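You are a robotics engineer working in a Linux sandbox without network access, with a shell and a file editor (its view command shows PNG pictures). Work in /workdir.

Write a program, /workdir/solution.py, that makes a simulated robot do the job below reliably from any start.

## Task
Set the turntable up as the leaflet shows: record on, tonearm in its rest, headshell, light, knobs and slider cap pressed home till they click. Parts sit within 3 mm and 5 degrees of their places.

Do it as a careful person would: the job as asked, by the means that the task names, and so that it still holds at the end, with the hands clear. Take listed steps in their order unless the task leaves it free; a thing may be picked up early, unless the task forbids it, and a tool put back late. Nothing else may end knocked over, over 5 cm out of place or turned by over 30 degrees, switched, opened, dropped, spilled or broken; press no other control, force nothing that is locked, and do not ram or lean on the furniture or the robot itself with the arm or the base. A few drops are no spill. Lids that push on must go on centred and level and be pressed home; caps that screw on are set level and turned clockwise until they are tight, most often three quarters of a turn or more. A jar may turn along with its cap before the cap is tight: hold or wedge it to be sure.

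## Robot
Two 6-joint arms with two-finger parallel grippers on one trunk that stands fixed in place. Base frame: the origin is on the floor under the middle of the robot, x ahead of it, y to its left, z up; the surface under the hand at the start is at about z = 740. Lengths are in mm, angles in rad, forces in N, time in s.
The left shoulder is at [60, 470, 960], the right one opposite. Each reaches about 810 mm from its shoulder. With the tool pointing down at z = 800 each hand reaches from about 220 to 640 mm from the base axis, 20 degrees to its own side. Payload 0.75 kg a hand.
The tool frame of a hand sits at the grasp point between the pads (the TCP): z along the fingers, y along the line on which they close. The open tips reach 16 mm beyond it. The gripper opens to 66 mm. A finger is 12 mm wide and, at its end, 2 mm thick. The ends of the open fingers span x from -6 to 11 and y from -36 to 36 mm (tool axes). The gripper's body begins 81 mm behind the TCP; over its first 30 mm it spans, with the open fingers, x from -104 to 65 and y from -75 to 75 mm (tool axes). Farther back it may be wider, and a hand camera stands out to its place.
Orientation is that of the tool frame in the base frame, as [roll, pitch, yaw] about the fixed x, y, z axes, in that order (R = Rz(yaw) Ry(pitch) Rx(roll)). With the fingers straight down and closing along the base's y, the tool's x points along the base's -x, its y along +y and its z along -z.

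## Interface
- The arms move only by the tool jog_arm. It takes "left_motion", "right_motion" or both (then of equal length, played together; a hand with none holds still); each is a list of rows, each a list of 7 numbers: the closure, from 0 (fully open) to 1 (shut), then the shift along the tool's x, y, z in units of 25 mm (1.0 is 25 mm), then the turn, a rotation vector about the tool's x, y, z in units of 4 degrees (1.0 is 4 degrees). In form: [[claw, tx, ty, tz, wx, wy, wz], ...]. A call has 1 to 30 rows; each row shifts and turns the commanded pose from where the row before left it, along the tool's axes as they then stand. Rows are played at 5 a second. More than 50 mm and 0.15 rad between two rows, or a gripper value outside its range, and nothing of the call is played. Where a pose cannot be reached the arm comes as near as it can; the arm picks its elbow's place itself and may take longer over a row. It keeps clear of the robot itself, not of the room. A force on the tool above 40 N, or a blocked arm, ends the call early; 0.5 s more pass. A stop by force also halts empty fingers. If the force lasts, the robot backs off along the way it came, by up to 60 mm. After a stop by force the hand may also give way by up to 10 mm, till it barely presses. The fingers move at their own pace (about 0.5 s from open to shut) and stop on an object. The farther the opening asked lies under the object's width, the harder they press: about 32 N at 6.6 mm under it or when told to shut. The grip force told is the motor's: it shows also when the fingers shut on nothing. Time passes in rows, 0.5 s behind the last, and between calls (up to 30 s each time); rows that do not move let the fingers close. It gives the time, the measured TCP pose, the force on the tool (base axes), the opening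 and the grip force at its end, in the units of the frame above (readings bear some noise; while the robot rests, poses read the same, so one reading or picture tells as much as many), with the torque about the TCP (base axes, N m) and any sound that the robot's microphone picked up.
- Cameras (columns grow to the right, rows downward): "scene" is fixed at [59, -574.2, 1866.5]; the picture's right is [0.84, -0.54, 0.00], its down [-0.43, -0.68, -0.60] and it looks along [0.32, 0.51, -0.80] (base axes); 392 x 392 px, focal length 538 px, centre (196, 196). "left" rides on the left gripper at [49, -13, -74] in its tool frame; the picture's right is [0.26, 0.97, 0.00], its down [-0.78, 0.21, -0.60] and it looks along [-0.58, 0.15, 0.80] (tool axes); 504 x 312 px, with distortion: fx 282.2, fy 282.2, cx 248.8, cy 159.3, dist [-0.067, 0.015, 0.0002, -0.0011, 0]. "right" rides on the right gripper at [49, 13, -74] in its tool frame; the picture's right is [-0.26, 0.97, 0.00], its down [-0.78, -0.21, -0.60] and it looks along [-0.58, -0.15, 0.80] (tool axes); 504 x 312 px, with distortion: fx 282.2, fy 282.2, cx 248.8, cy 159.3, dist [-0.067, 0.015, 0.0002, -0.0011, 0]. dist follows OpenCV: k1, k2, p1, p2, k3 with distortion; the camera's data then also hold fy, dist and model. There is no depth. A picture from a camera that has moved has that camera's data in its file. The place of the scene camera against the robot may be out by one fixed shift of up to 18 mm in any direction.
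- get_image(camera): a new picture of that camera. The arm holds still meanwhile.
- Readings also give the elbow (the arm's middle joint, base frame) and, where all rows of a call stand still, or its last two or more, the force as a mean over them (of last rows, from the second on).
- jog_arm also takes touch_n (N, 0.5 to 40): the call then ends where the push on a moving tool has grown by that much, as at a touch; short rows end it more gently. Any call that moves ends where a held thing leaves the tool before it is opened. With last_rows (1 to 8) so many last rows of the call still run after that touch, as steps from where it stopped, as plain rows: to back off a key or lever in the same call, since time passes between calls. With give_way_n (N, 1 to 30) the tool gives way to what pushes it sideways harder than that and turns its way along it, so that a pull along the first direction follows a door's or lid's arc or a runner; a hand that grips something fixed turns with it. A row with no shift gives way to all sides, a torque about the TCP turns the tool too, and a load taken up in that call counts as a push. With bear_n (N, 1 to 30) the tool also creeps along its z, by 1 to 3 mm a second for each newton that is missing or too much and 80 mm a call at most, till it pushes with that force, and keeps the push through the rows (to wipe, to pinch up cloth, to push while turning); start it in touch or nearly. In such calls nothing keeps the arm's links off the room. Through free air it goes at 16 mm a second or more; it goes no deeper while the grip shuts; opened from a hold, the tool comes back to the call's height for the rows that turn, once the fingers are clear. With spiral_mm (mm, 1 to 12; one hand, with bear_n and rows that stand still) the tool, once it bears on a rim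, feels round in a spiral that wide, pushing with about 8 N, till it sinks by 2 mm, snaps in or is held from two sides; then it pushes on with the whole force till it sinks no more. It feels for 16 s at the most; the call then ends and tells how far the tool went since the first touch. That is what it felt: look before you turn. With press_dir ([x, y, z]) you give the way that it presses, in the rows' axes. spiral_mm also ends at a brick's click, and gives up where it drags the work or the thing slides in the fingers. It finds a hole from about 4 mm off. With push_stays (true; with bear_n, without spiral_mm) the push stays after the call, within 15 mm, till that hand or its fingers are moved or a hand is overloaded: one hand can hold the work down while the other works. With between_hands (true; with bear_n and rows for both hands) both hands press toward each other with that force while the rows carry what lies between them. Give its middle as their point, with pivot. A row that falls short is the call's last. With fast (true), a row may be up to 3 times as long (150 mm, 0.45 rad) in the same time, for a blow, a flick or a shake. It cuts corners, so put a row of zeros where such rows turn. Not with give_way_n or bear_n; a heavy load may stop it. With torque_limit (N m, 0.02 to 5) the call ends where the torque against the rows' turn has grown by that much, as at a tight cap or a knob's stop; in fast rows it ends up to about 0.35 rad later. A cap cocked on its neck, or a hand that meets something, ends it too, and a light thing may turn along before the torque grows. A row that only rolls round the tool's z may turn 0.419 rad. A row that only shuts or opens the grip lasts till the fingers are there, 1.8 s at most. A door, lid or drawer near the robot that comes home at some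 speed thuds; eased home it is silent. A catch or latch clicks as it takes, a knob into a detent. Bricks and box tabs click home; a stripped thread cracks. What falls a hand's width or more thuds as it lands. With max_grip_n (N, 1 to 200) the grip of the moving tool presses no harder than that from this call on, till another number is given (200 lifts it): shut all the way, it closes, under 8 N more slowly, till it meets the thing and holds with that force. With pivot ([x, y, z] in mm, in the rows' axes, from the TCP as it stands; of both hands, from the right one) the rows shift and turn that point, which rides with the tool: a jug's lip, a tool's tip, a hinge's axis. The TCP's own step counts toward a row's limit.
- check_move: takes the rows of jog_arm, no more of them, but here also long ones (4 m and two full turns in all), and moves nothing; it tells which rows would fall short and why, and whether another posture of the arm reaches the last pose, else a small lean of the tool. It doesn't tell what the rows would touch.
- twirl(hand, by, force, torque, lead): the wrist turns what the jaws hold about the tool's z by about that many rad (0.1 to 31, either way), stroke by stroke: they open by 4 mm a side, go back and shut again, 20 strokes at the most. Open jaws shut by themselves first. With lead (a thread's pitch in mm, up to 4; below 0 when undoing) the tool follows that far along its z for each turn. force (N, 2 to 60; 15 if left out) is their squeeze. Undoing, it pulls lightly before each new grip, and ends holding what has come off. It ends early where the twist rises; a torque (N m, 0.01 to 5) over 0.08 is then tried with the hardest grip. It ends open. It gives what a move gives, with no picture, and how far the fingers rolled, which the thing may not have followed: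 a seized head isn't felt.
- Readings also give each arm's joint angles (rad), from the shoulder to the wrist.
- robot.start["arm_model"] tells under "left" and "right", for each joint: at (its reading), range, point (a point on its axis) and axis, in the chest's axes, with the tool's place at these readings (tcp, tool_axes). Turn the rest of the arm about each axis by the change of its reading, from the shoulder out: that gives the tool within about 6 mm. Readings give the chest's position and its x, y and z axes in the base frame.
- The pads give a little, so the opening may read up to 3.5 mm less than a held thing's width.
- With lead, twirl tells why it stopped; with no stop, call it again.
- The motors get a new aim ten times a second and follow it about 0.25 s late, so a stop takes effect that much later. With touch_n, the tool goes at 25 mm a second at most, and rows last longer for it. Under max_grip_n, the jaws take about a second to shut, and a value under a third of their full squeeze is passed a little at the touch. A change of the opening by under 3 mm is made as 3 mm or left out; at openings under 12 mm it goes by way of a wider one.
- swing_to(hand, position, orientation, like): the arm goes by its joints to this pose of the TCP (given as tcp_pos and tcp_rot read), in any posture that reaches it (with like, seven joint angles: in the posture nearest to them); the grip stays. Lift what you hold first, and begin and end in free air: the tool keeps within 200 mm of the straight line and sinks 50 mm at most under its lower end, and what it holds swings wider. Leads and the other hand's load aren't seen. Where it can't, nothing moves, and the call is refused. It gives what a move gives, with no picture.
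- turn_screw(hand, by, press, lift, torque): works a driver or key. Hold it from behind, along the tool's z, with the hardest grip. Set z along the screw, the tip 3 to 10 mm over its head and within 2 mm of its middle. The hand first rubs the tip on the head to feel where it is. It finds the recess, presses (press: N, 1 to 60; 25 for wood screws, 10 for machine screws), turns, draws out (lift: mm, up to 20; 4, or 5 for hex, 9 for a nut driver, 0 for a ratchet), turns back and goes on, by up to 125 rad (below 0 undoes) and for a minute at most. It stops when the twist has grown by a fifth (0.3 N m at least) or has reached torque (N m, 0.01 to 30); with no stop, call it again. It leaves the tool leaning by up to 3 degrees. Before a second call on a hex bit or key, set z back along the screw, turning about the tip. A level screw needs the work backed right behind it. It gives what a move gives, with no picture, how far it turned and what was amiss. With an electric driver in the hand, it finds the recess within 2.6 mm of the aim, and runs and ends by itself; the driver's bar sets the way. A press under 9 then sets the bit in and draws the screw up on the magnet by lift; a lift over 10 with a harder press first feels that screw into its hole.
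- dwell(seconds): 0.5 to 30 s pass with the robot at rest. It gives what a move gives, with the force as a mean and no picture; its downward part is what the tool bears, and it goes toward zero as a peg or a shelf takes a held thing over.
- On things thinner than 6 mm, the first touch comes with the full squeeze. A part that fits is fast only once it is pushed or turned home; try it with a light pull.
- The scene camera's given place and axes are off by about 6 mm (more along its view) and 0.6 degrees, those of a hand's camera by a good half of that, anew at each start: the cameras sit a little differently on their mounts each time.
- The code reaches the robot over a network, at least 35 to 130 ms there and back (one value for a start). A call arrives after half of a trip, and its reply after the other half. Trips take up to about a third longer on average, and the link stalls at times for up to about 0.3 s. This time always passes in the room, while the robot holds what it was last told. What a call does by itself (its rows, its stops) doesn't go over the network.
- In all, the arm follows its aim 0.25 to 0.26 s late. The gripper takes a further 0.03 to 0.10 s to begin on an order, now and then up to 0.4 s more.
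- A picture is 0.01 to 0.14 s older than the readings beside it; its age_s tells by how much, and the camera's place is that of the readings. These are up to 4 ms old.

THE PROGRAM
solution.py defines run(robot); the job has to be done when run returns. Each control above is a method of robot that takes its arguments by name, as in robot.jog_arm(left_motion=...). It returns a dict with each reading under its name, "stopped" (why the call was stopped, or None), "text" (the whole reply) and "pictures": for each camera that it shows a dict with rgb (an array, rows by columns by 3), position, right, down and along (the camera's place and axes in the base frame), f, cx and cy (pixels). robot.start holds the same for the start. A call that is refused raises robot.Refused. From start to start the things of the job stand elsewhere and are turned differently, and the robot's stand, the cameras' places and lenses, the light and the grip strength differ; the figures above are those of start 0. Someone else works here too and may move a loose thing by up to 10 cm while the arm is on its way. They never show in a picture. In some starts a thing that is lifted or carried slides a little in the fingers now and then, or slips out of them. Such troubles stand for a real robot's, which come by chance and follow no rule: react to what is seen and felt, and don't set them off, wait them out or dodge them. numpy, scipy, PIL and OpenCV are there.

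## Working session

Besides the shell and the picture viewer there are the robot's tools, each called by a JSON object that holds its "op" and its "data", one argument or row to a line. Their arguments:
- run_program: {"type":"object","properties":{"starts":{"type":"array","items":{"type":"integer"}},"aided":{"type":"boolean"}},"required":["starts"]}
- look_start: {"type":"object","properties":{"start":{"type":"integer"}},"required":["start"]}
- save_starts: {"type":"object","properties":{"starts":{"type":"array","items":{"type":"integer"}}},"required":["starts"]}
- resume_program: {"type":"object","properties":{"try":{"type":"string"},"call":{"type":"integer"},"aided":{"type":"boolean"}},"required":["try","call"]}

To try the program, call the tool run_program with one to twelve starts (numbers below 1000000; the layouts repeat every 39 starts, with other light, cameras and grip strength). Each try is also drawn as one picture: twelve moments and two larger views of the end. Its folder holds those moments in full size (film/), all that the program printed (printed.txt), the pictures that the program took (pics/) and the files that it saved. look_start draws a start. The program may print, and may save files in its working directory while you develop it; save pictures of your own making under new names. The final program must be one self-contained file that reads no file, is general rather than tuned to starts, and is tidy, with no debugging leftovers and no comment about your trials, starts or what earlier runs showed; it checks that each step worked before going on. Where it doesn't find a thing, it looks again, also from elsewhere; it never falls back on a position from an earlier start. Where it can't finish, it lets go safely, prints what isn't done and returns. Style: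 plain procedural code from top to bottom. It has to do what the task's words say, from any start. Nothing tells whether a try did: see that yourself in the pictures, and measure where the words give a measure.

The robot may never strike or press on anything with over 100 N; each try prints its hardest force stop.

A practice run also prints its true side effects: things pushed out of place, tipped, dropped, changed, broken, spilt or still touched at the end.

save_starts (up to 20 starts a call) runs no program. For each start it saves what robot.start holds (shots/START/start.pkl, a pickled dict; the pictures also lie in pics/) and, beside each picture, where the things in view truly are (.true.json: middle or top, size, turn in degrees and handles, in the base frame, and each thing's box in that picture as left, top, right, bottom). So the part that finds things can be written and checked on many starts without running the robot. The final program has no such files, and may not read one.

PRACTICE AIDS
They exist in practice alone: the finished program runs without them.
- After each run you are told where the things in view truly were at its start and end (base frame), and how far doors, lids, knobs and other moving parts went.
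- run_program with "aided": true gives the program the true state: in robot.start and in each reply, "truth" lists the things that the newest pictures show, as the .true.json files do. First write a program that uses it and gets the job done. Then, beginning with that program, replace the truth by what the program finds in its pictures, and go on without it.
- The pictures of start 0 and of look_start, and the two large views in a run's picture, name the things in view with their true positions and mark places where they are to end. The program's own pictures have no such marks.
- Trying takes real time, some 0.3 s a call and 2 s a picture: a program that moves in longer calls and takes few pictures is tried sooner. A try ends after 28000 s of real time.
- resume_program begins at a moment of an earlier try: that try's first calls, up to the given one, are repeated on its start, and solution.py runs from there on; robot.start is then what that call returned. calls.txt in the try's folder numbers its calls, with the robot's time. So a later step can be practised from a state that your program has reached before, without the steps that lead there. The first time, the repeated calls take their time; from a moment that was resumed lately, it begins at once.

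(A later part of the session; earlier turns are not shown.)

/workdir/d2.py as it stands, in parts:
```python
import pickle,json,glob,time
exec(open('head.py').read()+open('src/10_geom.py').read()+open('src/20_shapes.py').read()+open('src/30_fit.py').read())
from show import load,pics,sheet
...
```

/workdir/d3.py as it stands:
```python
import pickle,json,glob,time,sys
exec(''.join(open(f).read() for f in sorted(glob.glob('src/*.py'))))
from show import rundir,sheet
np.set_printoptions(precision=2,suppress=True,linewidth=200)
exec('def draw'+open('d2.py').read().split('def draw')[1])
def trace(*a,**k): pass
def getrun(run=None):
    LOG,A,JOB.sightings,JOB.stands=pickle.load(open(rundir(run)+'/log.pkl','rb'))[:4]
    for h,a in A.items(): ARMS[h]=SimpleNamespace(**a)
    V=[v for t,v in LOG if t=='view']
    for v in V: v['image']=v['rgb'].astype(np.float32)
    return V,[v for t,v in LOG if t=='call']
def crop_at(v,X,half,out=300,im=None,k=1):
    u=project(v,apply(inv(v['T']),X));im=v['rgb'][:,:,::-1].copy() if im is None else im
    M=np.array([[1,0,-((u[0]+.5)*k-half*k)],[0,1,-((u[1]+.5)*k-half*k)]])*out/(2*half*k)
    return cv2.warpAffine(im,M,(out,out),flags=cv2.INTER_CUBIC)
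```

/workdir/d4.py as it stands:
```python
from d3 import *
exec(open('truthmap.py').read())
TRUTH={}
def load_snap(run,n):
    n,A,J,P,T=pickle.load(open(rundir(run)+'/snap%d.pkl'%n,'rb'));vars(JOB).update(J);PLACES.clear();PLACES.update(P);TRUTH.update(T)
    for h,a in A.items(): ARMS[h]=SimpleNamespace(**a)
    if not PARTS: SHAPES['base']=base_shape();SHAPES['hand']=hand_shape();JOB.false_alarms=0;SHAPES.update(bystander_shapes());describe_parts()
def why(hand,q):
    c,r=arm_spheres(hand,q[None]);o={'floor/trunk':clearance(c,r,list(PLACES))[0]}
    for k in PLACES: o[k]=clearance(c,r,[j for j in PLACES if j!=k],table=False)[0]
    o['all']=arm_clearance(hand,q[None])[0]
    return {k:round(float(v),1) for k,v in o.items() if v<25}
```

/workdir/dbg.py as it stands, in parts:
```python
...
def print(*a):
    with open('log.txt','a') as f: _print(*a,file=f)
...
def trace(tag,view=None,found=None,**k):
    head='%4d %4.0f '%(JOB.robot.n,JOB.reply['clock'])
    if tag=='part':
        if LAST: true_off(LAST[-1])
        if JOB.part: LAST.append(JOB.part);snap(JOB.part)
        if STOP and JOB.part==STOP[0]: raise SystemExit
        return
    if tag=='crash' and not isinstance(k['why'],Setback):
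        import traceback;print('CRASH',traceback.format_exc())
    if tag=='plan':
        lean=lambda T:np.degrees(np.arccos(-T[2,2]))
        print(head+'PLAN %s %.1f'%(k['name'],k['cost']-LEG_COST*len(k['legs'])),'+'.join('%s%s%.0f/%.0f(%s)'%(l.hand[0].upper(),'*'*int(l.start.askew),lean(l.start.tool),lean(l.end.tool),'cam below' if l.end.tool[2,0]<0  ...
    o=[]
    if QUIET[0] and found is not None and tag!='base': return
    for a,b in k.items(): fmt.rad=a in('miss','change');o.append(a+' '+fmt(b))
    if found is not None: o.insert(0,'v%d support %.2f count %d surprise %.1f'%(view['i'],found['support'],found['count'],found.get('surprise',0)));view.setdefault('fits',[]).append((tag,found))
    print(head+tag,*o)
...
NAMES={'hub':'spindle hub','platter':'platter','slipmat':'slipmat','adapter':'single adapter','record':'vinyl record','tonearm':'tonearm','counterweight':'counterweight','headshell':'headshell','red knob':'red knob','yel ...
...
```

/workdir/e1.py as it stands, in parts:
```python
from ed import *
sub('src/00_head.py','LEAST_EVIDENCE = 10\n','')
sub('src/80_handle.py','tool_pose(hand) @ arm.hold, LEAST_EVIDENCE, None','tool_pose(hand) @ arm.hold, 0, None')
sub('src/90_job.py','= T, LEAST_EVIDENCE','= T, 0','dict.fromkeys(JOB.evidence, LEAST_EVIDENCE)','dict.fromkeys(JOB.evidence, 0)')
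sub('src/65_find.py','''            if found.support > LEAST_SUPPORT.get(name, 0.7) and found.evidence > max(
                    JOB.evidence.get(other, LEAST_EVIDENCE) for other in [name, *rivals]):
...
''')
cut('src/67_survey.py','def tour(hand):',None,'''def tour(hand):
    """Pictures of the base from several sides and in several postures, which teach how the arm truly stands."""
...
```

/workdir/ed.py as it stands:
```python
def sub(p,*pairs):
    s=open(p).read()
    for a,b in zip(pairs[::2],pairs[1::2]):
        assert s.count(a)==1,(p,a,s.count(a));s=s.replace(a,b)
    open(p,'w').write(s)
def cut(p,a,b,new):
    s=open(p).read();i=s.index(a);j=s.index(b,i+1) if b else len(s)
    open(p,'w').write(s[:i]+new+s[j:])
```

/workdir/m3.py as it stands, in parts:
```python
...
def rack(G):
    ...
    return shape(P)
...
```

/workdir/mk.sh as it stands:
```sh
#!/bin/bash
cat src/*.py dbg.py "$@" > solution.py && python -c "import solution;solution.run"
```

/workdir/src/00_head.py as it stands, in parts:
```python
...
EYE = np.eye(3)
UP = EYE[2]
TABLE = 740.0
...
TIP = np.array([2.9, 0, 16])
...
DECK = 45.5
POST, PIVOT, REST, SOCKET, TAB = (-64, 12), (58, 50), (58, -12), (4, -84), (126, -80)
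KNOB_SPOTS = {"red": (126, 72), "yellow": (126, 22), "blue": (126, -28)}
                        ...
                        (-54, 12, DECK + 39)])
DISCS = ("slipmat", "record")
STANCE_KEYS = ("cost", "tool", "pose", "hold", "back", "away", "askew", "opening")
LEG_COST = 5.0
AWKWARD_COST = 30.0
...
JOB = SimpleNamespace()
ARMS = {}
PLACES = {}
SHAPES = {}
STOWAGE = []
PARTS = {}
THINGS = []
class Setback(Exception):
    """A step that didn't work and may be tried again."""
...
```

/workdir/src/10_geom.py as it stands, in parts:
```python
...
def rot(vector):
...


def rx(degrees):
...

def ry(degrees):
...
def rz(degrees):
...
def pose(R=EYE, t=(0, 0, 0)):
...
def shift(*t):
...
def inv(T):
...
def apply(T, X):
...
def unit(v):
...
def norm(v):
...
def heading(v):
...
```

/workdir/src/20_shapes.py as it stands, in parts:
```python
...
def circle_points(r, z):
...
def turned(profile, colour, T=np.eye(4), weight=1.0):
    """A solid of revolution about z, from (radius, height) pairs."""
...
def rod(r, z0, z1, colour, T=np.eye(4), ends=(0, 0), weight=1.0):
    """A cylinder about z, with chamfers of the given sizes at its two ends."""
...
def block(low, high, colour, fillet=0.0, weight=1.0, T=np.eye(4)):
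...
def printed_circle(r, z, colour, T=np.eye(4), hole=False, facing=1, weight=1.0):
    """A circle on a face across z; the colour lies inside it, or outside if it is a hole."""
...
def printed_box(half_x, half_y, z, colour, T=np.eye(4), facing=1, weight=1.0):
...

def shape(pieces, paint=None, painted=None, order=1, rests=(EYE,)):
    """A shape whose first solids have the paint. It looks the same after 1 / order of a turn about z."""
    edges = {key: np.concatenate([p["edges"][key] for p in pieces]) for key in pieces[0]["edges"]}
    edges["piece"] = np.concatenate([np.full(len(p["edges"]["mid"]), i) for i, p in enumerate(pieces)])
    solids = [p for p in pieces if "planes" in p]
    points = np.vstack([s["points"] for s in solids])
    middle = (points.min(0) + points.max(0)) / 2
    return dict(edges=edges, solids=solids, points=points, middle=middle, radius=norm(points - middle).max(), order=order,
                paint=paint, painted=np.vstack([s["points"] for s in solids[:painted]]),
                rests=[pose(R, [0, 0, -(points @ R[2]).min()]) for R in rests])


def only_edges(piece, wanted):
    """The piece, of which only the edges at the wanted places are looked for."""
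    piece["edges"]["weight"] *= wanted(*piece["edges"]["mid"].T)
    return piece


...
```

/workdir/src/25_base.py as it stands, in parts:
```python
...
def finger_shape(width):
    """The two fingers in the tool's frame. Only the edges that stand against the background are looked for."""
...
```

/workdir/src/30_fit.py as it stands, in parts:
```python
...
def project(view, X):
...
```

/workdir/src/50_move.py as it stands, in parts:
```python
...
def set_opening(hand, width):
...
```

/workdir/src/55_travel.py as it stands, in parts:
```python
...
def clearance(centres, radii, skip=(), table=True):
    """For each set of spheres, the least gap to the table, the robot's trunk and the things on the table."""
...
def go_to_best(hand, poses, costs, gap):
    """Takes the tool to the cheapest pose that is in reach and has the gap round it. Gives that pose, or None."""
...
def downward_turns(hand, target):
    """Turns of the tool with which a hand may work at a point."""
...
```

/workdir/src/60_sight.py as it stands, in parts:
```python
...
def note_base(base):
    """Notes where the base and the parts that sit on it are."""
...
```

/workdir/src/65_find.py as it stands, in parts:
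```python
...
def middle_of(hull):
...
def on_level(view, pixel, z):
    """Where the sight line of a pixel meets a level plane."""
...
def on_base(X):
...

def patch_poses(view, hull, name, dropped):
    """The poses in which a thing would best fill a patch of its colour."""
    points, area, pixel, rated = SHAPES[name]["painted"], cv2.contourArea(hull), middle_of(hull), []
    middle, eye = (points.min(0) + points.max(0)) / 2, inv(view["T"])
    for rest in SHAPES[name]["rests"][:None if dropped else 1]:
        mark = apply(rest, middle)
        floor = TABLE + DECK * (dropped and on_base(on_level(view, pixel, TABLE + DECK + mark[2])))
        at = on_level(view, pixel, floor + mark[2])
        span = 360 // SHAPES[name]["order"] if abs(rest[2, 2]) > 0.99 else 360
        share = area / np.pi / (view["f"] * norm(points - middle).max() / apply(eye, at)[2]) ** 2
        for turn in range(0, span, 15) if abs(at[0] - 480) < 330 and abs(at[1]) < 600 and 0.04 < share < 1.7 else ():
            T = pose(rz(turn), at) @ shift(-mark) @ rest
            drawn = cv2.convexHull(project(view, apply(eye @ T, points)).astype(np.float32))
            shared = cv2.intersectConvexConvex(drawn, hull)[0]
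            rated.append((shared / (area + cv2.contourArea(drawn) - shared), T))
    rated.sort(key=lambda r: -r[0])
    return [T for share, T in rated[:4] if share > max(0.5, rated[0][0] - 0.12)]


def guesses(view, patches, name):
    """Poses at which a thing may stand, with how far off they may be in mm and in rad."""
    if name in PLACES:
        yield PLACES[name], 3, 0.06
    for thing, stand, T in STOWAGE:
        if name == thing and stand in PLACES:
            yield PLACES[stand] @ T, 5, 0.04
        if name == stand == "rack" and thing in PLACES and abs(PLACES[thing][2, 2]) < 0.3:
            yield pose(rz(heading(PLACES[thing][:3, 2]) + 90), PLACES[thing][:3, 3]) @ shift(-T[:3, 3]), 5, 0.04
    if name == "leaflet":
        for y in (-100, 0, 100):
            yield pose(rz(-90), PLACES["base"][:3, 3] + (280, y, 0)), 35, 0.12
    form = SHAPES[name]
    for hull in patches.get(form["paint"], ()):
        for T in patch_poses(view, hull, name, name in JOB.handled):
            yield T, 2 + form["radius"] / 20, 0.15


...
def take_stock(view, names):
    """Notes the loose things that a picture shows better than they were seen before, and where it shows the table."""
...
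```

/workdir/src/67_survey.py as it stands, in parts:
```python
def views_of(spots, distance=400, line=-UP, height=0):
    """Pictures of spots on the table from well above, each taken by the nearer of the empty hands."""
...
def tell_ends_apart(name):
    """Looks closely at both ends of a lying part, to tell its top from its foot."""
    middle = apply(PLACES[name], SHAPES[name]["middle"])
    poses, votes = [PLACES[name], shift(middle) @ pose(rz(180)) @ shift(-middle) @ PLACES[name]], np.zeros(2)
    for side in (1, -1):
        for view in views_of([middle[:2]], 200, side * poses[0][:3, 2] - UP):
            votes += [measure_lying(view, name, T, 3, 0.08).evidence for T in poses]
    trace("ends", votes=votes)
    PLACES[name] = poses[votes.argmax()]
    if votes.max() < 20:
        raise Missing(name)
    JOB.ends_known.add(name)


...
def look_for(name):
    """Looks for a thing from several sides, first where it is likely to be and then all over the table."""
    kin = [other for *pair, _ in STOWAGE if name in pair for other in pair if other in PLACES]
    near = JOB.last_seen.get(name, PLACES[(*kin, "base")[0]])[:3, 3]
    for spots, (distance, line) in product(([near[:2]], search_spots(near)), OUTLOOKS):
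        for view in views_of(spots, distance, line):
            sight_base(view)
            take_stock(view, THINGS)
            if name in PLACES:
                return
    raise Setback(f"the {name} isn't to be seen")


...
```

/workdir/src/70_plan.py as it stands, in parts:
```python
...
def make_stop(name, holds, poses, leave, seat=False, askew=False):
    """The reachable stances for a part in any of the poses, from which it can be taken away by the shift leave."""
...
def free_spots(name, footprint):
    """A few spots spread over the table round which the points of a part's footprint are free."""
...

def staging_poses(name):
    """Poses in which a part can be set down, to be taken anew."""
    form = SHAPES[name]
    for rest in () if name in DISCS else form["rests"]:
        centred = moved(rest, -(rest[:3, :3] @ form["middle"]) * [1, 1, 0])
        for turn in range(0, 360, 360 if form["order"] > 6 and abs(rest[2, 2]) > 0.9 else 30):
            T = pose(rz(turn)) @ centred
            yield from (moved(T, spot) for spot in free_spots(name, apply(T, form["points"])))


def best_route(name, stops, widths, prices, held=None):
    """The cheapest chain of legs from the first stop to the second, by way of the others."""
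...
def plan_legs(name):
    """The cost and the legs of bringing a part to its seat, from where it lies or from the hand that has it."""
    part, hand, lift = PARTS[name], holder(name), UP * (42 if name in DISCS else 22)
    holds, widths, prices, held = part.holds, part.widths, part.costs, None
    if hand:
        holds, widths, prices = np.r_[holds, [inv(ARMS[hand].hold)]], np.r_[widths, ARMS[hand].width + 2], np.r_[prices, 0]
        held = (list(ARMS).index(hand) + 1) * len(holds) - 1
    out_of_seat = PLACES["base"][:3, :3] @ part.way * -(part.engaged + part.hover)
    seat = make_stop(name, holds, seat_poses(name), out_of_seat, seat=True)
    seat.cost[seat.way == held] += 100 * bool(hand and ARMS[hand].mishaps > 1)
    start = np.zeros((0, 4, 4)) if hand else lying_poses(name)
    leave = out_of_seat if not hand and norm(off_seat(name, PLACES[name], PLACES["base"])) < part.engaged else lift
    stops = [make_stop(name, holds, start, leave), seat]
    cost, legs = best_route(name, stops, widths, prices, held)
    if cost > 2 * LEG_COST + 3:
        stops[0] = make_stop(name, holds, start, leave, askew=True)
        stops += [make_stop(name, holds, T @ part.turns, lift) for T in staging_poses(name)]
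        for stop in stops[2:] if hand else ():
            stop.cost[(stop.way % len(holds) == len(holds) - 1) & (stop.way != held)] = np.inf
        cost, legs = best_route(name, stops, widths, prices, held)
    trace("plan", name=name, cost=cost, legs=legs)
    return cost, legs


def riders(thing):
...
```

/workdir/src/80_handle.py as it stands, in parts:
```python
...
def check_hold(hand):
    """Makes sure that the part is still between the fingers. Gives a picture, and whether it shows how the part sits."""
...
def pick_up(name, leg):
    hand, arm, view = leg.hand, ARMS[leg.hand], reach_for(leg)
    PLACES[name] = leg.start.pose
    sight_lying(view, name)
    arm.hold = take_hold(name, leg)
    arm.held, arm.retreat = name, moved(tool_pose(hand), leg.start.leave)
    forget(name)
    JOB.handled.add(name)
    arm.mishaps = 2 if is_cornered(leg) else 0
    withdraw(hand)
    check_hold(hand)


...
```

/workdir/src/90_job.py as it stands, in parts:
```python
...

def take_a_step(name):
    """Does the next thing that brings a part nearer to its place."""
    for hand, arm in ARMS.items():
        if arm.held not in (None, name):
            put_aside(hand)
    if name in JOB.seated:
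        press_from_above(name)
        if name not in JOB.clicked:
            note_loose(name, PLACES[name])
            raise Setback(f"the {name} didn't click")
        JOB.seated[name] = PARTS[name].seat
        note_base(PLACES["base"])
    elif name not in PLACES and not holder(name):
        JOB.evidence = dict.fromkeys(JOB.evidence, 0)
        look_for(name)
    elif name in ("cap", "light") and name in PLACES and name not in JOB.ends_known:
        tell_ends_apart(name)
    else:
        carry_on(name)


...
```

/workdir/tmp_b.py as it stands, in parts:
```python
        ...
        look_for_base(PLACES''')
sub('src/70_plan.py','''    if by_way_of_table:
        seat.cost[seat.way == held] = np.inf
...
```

```bash
cd /workdir; cp -r src src_bak44; cat > src/27_parts.py <<'E'
# ---------------------------------------------------------------- the parts
# Each part's frame has z up as the part is to sit; the counterweight's z is its bore.

def grips(point, closing, approach, width, reach, tilts=ALL_TILTS, sides=(1, -1), cost=0.0):
    """Ways to hold a part at a point: the fingertips reach so far beyond it, tilted about the closing line."""
    found = []
    for tilt, side in product(tilts, sides):
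        y, z = side * unit(closing), rot(unit(closing) * np.radians(tilt)) @ approach
        R = np.c_[np.cross(y, z), y, z]
        found.append((pose(R, point - R @ (TIP - [0, 0, reach])), width, cost))
    return found


def add_part(name, form, holds, seat, engaged, way=-UP, flips=False, clicks=False, hover=12, nose=(0, 0, 0), host=None):
    """Notes a part, which is pushed the given way for the last so many mm onto its seat, on the base or a host."""
    turns = [pose(rz(360 * k / form["order"])) for k in range(form["order"])]
    turns += [T @ end_for_end(form) for T in turns if flips]
    tools, widths, costs = map(np.array, zip(*holds))
    SHAPES[name] = form
    PARTS[name] = SimpleNamespace(
        holds=tools, widths=widths, costs=costs, turns=np.array(turns), round=form["order"] > 6, seat=seat,
        engaged=engaged, way=np.array(way, float), clicks=clicks, hover=hover, nose=nose, host=host)


def platter_shape():
    pieces = [dict(edges=only_edges(rod(75, 0, 14.7, "any"), lambda x, y, z: z < 14)["edges"])]
    for inner, outer, count in ((62, 75, 24), (19.4, 27.7, 12)):
        pieces += [printed_circle(outer, 15, "any"), printed_circle(inner, 15, "any", hole=True)]
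        half = inner * np.tan(np.pi / count)
        pieces += [block((inner, -half, 0), (outer - 0.6, half, 15), "any", weight=0, T=pose(rz(360 * k / count)))
                   for k in range(count)]
    pieces += [only_edges(block((27, -5.4, 0), (62.5, 5.4, 14.8), "any", weight=2, T=pose(rz(angle))),
                          lambda x, y, z: np.abs(np.hypot(x, y) - 45) < 16) for angle in (0, 120, 240)]
    return shape(pieces, "grey", order=3)


def add_disc(name, paint, solids, circles, grip_at, height, engaged, host):
    """Notes a disc with printed circles (radius, colour, whether that lies outside). It stands in the rack."""
    lines = [printed_circle(r, z, ink, hole=hole, facing=z - 1) for r, ink, hole in circles for z in (0, 2)]
    form = shape(solids + lines, paint, 1, 36, rests=(rx(90), EYE))
    form["rests"][0][2, 3] += 8
    STOWAGE.extend((name, "rack", shift(0, y, 0) @ form["rests"][0]) for y in (-28, 30))
    add_part(name, form, grips((grip_at, 0, 1), UP, -EYE[0], 2, 7, [0], [1]), shift(*POST, DECK + height), engaged,
             flips=True, host=host)


def describe_stack():
    """The parts that go on the spindle."""
    Y = EYE[1]
    hub = [rod(26, 0, 4.4, "gold"), rod(17.9, 4.4, 19, "any", ends=(0, 0.6)), rod(3.5, 19, 41.5, "any", ends=(0, 0.6)),
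           printed_circle(17.3, 19, "any"), printed_circle(4.3, 0, "dark", facing=-1)]
    add_part("hub", shape(hub, "yellow", 2, 36, falls=[ry(114)]),
             grips((0, 0, 15.5), Y, -UP, 36, 5, sides=[1]), shift(*POST, DECK + 2), 16)
    holds = grips((0, 0, 9), Y, -UP, 55.4, 6, np.arange(-15, 53, 7.5))
    holds += grips((0, 0, 11), Y, -UP, 55.4, 5, np.arange(30, 53, 7.5), cost=1.5)
    add_part("platter", platter_shape(), holds, shift(*POST, DECK + 6), 15, flips=True, hover=35, host="hub")
    stripes = [(50, "light", True), (54.8, "light", False), (70.3, "light", True), (75, "light", False)]
    add_disc("slipmat", "teal", [rod(83.7, 0, 2, "teal")], [(3.6, "teal", True), *stripes], 76, 21, 13, "hub")
    adapter = [turned([(18.4, 0), (18.7, 0.3), (18.7, 11), (15.8, 16)], "orange"), printed_circle(15.8, 16, "any"),
               printed_circle(3.6, 16, "any", hole=True), printed_circle(3.6, 0, "any", hole=True, facing=-1)]
    add_part("adapter", shape(adapter, "orange", order=36, falls=[ry(90), ry(180)]),
             grips((0, 0, 8), Y, -UP, 37.4, 4, sides=[1]), shift(*POST, DECK + 23), 21, host="hub")
    add_disc("record", "red", [rod(44, 0, 2, "red", weight=0), rod(87.4, 0, 2, "dark")],
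             [(19.3, "red", True), (44, "red", False)], 79.5, 23, 11, "adapter")


def describe_tonearm():
    """The tonearm and the parts that go on its two ends."""
    X, Y, lengthwise = EYE[0], EYE[1], pose(rx(-90))
    tube, seat = shift(0, 0, 19) @ lengthwise, shift(*PIVOT, DECK + 11.8)
    arm = [rod(14, 0, 27.1, "any", ends=(0.7, 0.9)), rod(4, -84.2, -13.4, "any", tube),
           rod(6.25, -100, -84.2, "any", tube, (0.3, 0.3)), rod(4.5, 13.4, 49, "any", tube, (0, 0.5)),
           printed_circle(3.15, -100, "dark", tube, facing=-1, weight=2)]
    holds = [hold for turn in (0, -25, 25)
             for hold in grips((0, 0, 16), rz(turn) @ X, -UP, 28, 8, UPRIGHT_TILTS, cost=abs(turn) / 40)]
    add_part("tonearm", shape(arm, "grey", falls=[ry(180), rx(4.6) @ ry(90), rx(4.6) @ ry(-90)]), holds, seat, 15)
    weight = [rod(14, -8, 8, "any", ends=(0.6, 0.6))]
    weight += [printed_circle(4.5, 8 * side, "dark", facing=side) for side in (1, -1)]
    add_part("counterweight", shape(weight, "odd", order=36, falls=[ry(90)]),
             grips((0, 0, 0), Y, X, 28, 5, np.arange(-90, 91, 7.5), [1]), seat @ shift(0, 28, 0) @ tube, 29,
             way=-Y, flips=True, hover=7, host="tonearm")
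    STOWAGE.append(("counterweight", "tray", shift(0, -25.5, 30) @ lengthwise))
    shell = [block((-9, -46.2, 2), (9, -6.2, 4.3), "red"), block((-7.8, -41.7, -12.5), (7.8, -11.2, 2), "red"),
             rod(5.55, -6.2, 0, "any", lengthwise), rod(3, 0, 9.9, "gold", lengthwise, (0, 0.5)),
             block((9, -40, 3.8), (21.5, -36.7, 4.8), "any")]
    add_part("headshell", shape(shell, "red", 2, falls=[ry(180), ry(-85), ry(50)]),
             grips((0, -21, -1), X, -UP, 18, 6, UPRIGHT_TILTS), seat @ shift(0, -100, 19), 10,
             way=Y, clicks=True, hover=8, nose=(0, 10, 0), host="tonearm")


def describe_controls():
    """The knobs, the slider cap and the light."""
    X, Y = EYE[0], EYE[1]
    for colour, spot in KNOB_SPOTS.items():
        knob = [rod(10.55, 0, 18.8, colour, ends=(0, 0.7)), printed_circle(6.6, 19, colour, hole=True),
                printed_circle(3.2, 0, "dark", facing=-1)]
        holds = grips((0, 0, 11.5), Y, -UP, 21, 6, sides=[1])
        holds += grips((0, 0, 14), Y, -UP, 21, 4, UPRIGHT_TILTS, [1], 1.5)
        add_part(colour + " knob", shape(knob, colour, order=36, falls=[ry(90), ry(180)]), holds,
                 shift(*spot, DECK + 2.5), 12, clicks=True)
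    cap = [block((-7.2, -11.1, 0), (7.2, 11.1, 17), "green", 2.2), printed_box(1.1, 9.1, 17, "light"),
           printed_box(4.6, 1.25, 0, "dark", facing=-1)]
    holds = grips((0, 0, 9.5), Y, -UP, 22, 3, sides=[1]) + grips((0, 0, 10), X, -UP, 14.4, 4, sides=[1])
    add_part("cap", shape(cap, "green", order=2, rests=(ry(90), EYE), falls=[rx(90), ry(180)]),
             holds + grips((0, 0, 8.5), UP, X, 17, 3), shift(*TAB, DECK + 2.5), 9.5, clicks=True)
    band = only_edges(rod(6.9, 27.2, 34.3, "blue"), lambda x, y, z: np.abs(z - 30.7) > 3)
    light = [rod(6.85, 0, 40, "any", ends=(0.5, 0.7)), rod(3, -10.8, 0, "gold", ends=(0.5, 0)),
             dict(edges=band["edges"])]
    holds = grips((0, 0, 22), Y, -UP, 13.7, 2.5, sides=[1]) + grips((0, 0, 14.6), UP, X, 51, 2.5, [0], cost=1.5)
    add_part("light", shape(light, "white", 1, 36, rests=[ry(90)]), holds, shift(*SOCKET, DECK + 12.2), 11,
             clicks=True, nose=(0, 0, -11))


def describe_parts():
    """The parts in the leaflet's order, and all the things to look for."""
    describe_stack()
    describe_tonearm()
    describe_controls()
    THINGS[:] = [*DISCS, "rack", "tray", "leaflet", *(name for name in PARTS if name not in DISCS)]


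E
python - <<'E'
from ed import *
sub('src/00_head.py','DISCS = ("slipmat", "record")\n','DISCS = ("slipmat", "record")\nALL_TILTS, UPRIGHT_TILTS = np.arange(-180, 180, 7.5), np.arange(-67.5, 68, 7.5)\n')
cut('src/20_shapes.py','def shape(','def only_edges','''def shape(pieces, paint=None, painted=None, order=1, rests=(EYE,), falls=()):
    """A shape whose first solids have the paint. It looks the same after 1 / order of a turn about z.
    It is laid out or set down in one of its rests, and may land in one of its falls as well."""
    edges = {key: np.concatenate([p["edges"][key] for p in pieces]) for key in pieces[0]["edges"]}
    edges["piece"] = np.concatenate([np.full(len(p["edges"]["mid"]), i) for i, p in enumerate(pieces)])
    solids = [p for p in pieces if "planes" in p]
    points = np.vstack([s["points"] for s in solids])
    middle = (points.min(0) + points.max(0)) / 2
    rests, falls = ([pose(R, [0, 0, -(points @ R[2]).min()]) for R in turns] for turns in (rests, falls))
    return dict(edges=edges, solids=solids, points=points, middle=middle, radius=norm(points - middle).max(),
                order=order, paint=paint, painted=np.vstack([s["points"] for s in solids[:painted]]),
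                rests=rests, falls=falls)


def end_for_end(form):
    """The half turn about a shape's middle that swaps its top and its foot."""
    return shift(form["middle"]) @ pose(rx(180)) @ shift(-form["middle"])


''')
cut('src/65_find.py','def patch_poses(','def guesses(','''def patch_poses(view, hull, form, rest, handled):
    """The poses in which a shape in that rest would best fill a patch of its colour, with how well they do."""
    points, area, pixel, eye = form["painted"], cv2.contourArea(hull), middle_of(hull), inv(view["T"])
    middle = (points.min(0) + points.max(0)) / 2
    mark = apply(rest, middle)
    floor = TABLE + DECK * (handled and on_base(on_level(view, pixel, TABLE + DECK + mark[2])))
    at = on_level(view, pixel, floor + mark[2])
    share = area / np.pi / (view["f"] * norm(points - middle).max() / apply(eye, at)[2]) ** 2
    if abs(at[0] - 480) > 330 or abs(at[1]) > 600 or not 0.04 < share < 1.7:
        return []
    rated = []
    for turn in range(0, 360 // form["order"] if abs(rest[2, 2]) > 0.99 else 360, 15):
        T = pose(rz(turn), at) @ shift(-mark) @ rest
        drawn = cv2.convexHull(project(view, apply(eye @ T, points)).astype(np.float32))
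        shared = cv2.intersectConvexConvex(drawn, hull)[0]
        rated.append((shared / (area + cv2.contourArea(drawn) - shared), T))
    return sorted(rated, key=lambda rating: -rating[0])[:4]


''')
sub('src/65_find.py','''    form = SHAPES[name]
    for hull in patches.get(form["paint"], ()):
        for T in patch_poses(view, hull, name, name in JOB.handled):
            yield T, 2 + form["radius"] / 20, 0.15
''','''    form, handled = SHAPES[name], name in JOB.handled
    rests = form["rests"] + form["falls"] if handled else form["rests"][:1]
    for hull in patches.get(form["paint"], ()):
        rated = [rating for rest in rests for rating in patch_poses(view, hull, form, rest, handled)]
        least = max([0.5] + [share - 0.12 for share, _ in rated])
        yield from ((T, 2 + form["radius"] / 20, 0.15) for share, T in rated if share > least)
''')
sub('src/67_survey.py','''    """Looks closely at both ends of a lying part, to tell its top from its foot."""
    middle = apply(PLACES[name], SHAPES[name]["middle"])
    poses, votes = [PLACES[name], shift(middle) @ pose(rz(180)) @ shift(-middle) @ PLACES[name]], np.zeros(2)
    for side in (1, -1):
        for view in views_of([middle[:2]], 200, side * poses[0][:3, 2] - UP):
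''','''    """Looks closely at a part's ends, to tell its top from its foot."""
    middle = apply(PLACES[name], SHAPES[name]["middle"])
    poses, votes = [PLACES[name], PLACES[name] @ end_for_end(SHAPES[name])], np.zeros(2)
    for side in (1, -1):
        for view in views_of([middle[:2]], 200, side * poses[0][:3, 2] * [1, 1, 0] - UP):
''','''                return
    raise Setback(f"the {name} isn't to be seen")''','''                return
    JOB.handled.add(name)
    raise Setback(f"the {name} isn't to be seen")''')
sub('src/90_job.py','''    elif name in ("cap", "light") and name in PLACES and name not in JOB.ends_known:
''','''    elif name in PLACES and has_unknown_ends(name):
''','''def take_a_step(name):''','''def has_unknown_ends(name):
    """Whether a part may lie the other way round from how it is noted."""
    toppled = name in JOB.handled and (name == "adapter" or "knob" in name)
    return (toppled or name in ("cap", "light")) and name not in JOB.ends_known


def take_a_step(name):''')
sub('src/70_plan.py','''def staging_poses(name):
    """Poses in which a part can be set down, to be taken anew."""
    form = SHAPES[name]
    for rest in () if name in DISCS else form["rests"]:
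''','''def staging_poses(name, rests):
    """Poses in which a part can be set down, to be taken anew."""
    form = SHAPES[name]
    for rest in () if name in DISCS else rests:
''','''    if cost > 2 * LEG_COST + 3:
        stops[0] = make_stop(name, holds, start, leave, askew=True)
        stops += [make_stop(name, holds, T @ part.turns, lift) for T in staging_poses(name)]
        for stop in stops[2:] if hand else ():
            stop.cost[(stop.way % len(holds) == len(holds) - 1) & (stop.way != held)] = np.inf
        cost, legs = best_route(name, stops, widths, prices, held)
''','''    if cost > 2 * LEG_COST + 3:
        stops[0] = make_stop(name, holds, start, leave, askew=True)
    falls = SHAPES[name]["falls"] if name in JOB.handled else []
    for rests, enough in ((SHAPES[name]["rests"], 2 * LEG_COST + 3), (falls, 5 * LEG_COST)):
        if rests and cost > enough:
            stops += [make_stop(name, holds, T @ part.turns, lift) for T in staging_poses(name, rests)]
            for stop in stops[2:] if hand else ():
                stop.cost[(stop.way % len(holds) == len(holds) - 1) & (stop.way != held)] = np.inf
            cost, legs = best_route(name, stops, widths, prices, held)
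''')
E
./mk.sh; cat > f2.py <<'E'
from d4 import *
import time,sys
load_snap('44_221',80);describe_parts()
rng=np.random.default_rng(0)
lean=lambda T:np.degrees(np.arccos(-T[2,2]))
order=list(PARTS)
for name in sys.argv[1:]:
    f=SHAPES[name];JOB.handled.add(name);JOB.part=name
    JOB.seated={k:PARTS[k].seat for k in order[:order.index(name)]};note_base(PLACES['base'])
    for rest in f['falls']:
        o=[];t=time.process_time()
        while len(o)<6:
            at=np.array([rng.uniform(250,560),rng.uniform(-400,400),TABLE]);T=pose(rz(rng.uniform(0,360)),at)@rest
            if clearance(apply(T,f['points'])[None],12,[name],table=False)[0]<0: continue
            PLACES[name]=T;c,L=plan_legs(name)
            o.append('%.0f '%c+'+'.join('%s%.0f/%.0f'%(l.hand[0].upper(),lean(l.start.tool),lean(l.end.tool)) for l in L))
        print(name,rest[2,:3].round(1),'%.0fs'%((time.process_time()-t)/6),' | '.join(o),flush=True)
E
python f2.py hub adapter tonearm counterweight > /tmp/a.txt 2>&1 & python f2.py headshell "red knob" cap > /tmp/b.txt 2>&1; wait; cat /tmp/a.txt /tmp/b.txt | grep -v PLAN
```

```text
hub [-0.9  0.  -0.4] 3s 9 L62/52 | 15 R2/2+L62/52 | 13 L2/2+L62/52 | 13 L2/2+L62/52 | 8 L62/52 | 9 L62/52
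adapter [-1.  0.  0.] 2s 9 L23/67 | 11 R23/67 | 14 R15/15+L23/67 | 11 R30/60 | 9 L38/52 | 9 L23/67
adapter [-0.  0. -1.] 6s 17 L30/60+L23/67 | 17 L38/52+L23/67 | 17 L30/60+L23/67 | 17 L38/52+L23/67 | 17 R30/60+L23/67 | 17 L38/52+L23/67
tonearm [-0.  0. -1.] 2s inf  | inf  | inf  | inf  | inf  | inf 
tonearm [-1.   0.1  0. ] 2s inf  | inf  | inf  | inf  | inf  | inf 
tonearm [1.  0.1 0. ] 2s inf  | inf  | inf  | inf  | inf  | inf 
counterweight [-1.  0.  0.] 1s inf  | inf  | inf  | inf  | inf  | inf 
headshell [-0.  0. -1.] 2s inf  | inf  | inf  | inf  | inf  | inf 
headshell [1.  0.  0.1] 1s inf  | inf  | inf  | inf  | inf  | inf 
headshell [-0.8  0.   0.6] 2s inf  | inf  | inf  | inf  | inf  | inf 
red knob [-1.  0.  0.] 2s 14 R25/67 | 17 L53/37+R37/37 | 15 L0/0+R45/45 | 10 R23/67 | 10 R53/37 | 9 R45/45
red knob [-0.  0. -1.] 31s 28 L53/37+R45/45 | 28 L53/37+R45/45 | 29 L53/37+R45/45 | 28 L53/37+R45/45 | 28 L53/37+R45/45 | 28 L53/37+R45/45
cap [0. 1. 0.] 2s 14 L38/52+R7/7 | 8 R53/37 | 9 R15/75 | 14 L53/37+R7/7 | 14 L53/37+R7/7 | 18 L37/53+R23/67
cap [-0.  0. -1.] 4s 19 L38/52+R30/60 | 19 R38/52+R23/67 | 19 R38/52+R23/67 | 19 R38/52+R23/67 | 19 L38/52+R30/60 | 19 R38/52+R23/67
```

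```bash
cd /workdir; python - <<'E'
from ed import *
sub('src/27_parts.py','shape(arm, "grey", falls=[ry(180), rx(4.6) @ ry(90), rx(4.6) @ ry(-90)])','shape(arm, "grey")',
'''    add_part("headshell", shape(shell, "red", 2, falls=[ry(180), ry(-85), ry(50)]),
             grips((0, -21, -1), X, -UP, 18, 6, UPRIGHT_TILTS), seat @ shift(0, -100, 19), 10,
             way=Y, clicks=True, hover=8, nose=(0, 10, 0), host="tonearm")
''','''    holds = grips((0, -21, -1), X, -UP, 18, 6, UPRIGHT_TILTS)
    holds += grips((0, -18.1, 1.5), Y, -UP, 56, 4, ALL_TILTS[::2], cost=8)
    add_part("headshell", shape(shell, "red", 2, falls=[ry(180), ry(-85), ry(50)]), holds, seat @ shift(0, -100, 19), 10,
             way=Y, clicks=True, hover=8, nose=(0, 10, 0), host="tonearm")
''')
E
./mk.sh; ls runs/044_start216/snap* | head -3; sed -i "s/load_snap('44_221',80)/import glob;load_snap('44_216',min(int(f.split('snap')[1][:-4]) for f in glob.glob('runs\/044_start216\/snap*')))/" f2.py; python f2.py counterweight hub > /tmp/a.txt 2>&1 & python f2.py headshell  > /tmp/b.txt 2>&1; wait; cat /tmp/a.txt /tmp/b.txt | grep -v PLAN
cat > f3.py <<'E'
from d4 import *
import time
V,C=getrun('44_221');load_snap('44_221',80);describe_parts()
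JOB.handled.add('hub');B=V[36]['places']['base'];note_base(B)
for i in (35,36,37,38,44,45,46,49,50):
    PLACES.pop('hub',None);JOB.evidence=dict.fromkeys(JOB.evidence,0);JOB.evidence.pop('hub',None);t=time.process_time()
    take_stock(V[i],['hub'])
    if 'hub' in PLACES: T=PLACES['hub'];print(i,apply(T,SHAPES['hub']['middle']),heading(T[:3,2]),np.degrees(np.arccos(T[2,2])),JOB.evidence['hub'],time.process_time()-t)
    else: print(i,None,time.process_time()-t)
E
python f3.py
```

```text
runs/044_start216/snap112.pkl
runs/044_start216/snap145.pkl
runs/044_start216/snap185.pkl
counterweight [-1.  0.  0.] 4s 8 R22/37 | 21 L45/45+R53/42 | 7 R22/37 | 19 L37/53+R53/42 | 9 R25/37 | 19 L52/38+R53/42
hub [-0.9  0.  -0.4] 15s inf  | inf  | inf  | inf  | inf  | inf 
headshell [-0.  0. -1.] 5s inf  | inf  | inf  | inf  | inf  | inf 
headshell [1.  0.  0.1] 3s 36 R5/5+R40/45+R7/7 | 36 L5/5+R40/45+R7/7 | 36 L5/5+R40/45+R7/7 | 22 R40/45+R7/7 | 22 R40/45+R7/7 | 22 L40/45+R7/7
headshell [-0.8  0.   0.6] 1s 20 L20/30+R7/7 | 20 L50/0+R7/7 | 21 L20/30+R7/7 | 20 L35/15+R7/7 | 20 L35/15+R7/7 | 21 L10/60+R7/7
35 None 0.371364177
36 [524.24 324.44 756.55] 14.478422333009982 114.00731749056091 42.273603558540344 0.44182218900000025
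37 [522.9  324.66 756.88] 15.878952882514062 113.57607220651228 32.8404258787632 0.18700983399999993
38 None 0.030406072999999978
44 None 0.11162876600000038
45 None 0.18950732699999984
46 None 0.3743810279999997
49 None 0.033040827999999856
50 None 0.02386428900000004
```

```bash
cd /workdir; python - <<'E'
from ed import *
sub('src/27_parts.py','falls=[ry(114)]','falls=[ry(114), ry(12)]','''ALL_TILTS[::2], cost=8)
''','''ALL_TILTS[::2], cost=8)
    holds += grips((0, -26.5, -10), Y, UP, 30.5, 2, UPRIGHT_TILTS[1::2], cost=8)
''')
sub('src/20_shapes.py','It is laid out or set down in one of its rests, and may land in one of its falls as well.','It is laid out or set down in one of its rests. The falls are further poses in which it may meet the table.')
E
./mk.sh; sed -i "s/for rest in f\['falls'\]:/for rest in f['falls'][:1 if name=='hub' else 9]:/" f2.py; python f2.py  hub > /tmp/a.txt 2>&1 & python f2.py headshell  > /tmp/b.txt 2>&1; wait; cat /tmp/a.txt /tmp/b.txt | grep -v PLAN; ls runs/044_start221/snap* runs/044_start216/snap*; grep -n "^12[3-6]\b" runs/044_start221/calls.txt | cut -c1-100
```

```text
hub [-0.9  0.  -0.4] 6s 21 R62/52 | 13 L2/2+L54/60 | 13 L2/2+L54/60 | 15 L21/21+L54/60 | 8 L54/60 | 13 L2/2+L54/60
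headshell [-0.  0. -1.] 5s 47 R46/50+R40/45+R7/7 | inf  | 38 R45/50+R40/45+R7/7 | 38 L45/50+R40/45+R7/7 | 38 L45/50+R40/45+R7/7 | 38 L60/35+L40/45+R7/7
headshell [1.  0.  0.1] 3s 36 R5/5+R40/45+R7/7 | 36 L5/5+R40/45+R7/7 | 36 L5/5+R40/45+R7/7 | 22 R40/45+R7/7 | 22 R40/45+R7/7 | 22 L40/45+R7/7
headshell [-0.8  0.   0.6] 1s 20 L20/30+R7/7 | 20 L50/0+R7/7 | 21 L20/30+R7/7 | 20 L35/15+R7/7 | 20 L35/15+R7/7 | 21 L10/60+R7/7
runs/044_start216/snap112.pkl
runs/044_start216/snap145.pkl
runs/044_start216/snap185.pkl
runs/044_start216/snap221.pkl
runs/044_start216/snap258.pkl
runs/044_start216/snap291.pkl
runs/044_start216/snap331.pkl
runs/044_start216/snap380.pkl
runs/044_start216/snap416.pkl
runs/044_start216/snap454.pkl
runs/044_start216/snap488.pkl
runs/044_start216/snap530.pkl
runs/044_start216/snap81.pkl
runs/044_start221/snap80.pkl
123:123 174.7 s get_image
124:124 176.6 s swing_to
125:125 178.4 s jog_arm
126:126 180.4 s swing_to
```

```bash
cd /workdir; cat > drop.py <<'E'
_pick=pick_up
DROPPED=set()
def pick_up(name,leg):
    _pick(name,leg)
    if name in DROPPED or name in ('platter','slipmat','record','tonearm','yellow knob'): return
    DROPPED.add(name);hand=leg.hand;arm=ARMS[hand];rng=np.random.default_rng(JOB.robot.n)
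    points = np.vstack([apply(arm.hold, SHAPES[name]["points"]), finger_shape(arm.width + 12)["points"]])
    spots = free_spots(name, np.vstack([circle_points(r, 0) for r in (15,40)]))
    middle = apply(arm.hold, SHAPES[name]["middle"])
    poses = np.array([pose(R, spot - R @ middle * [1, 1, 0] + (45 - (points @ R[2]).min()) * UP) for spot in spots for R in downward_turns(hand, spot)]).reshape(-1, 4, 4)
    up=(poses@arm.hold)[:,2,2]
    T = go_to_best(hand, poses, 10*np.abs(up-rng.uniform(-0.2,0.5))+rng.uniform(0,1,len(up)), 15)
    if T is None: return
    set_opening(hand,66);set_opening(hand,0);t=TRUTH.get(NAMES[name]);print('DROP',name,t and (t['centre'],t['tilt']))
    check_hold(hand)
E
./mk.sh drop.py
```

```text
(no output)
```

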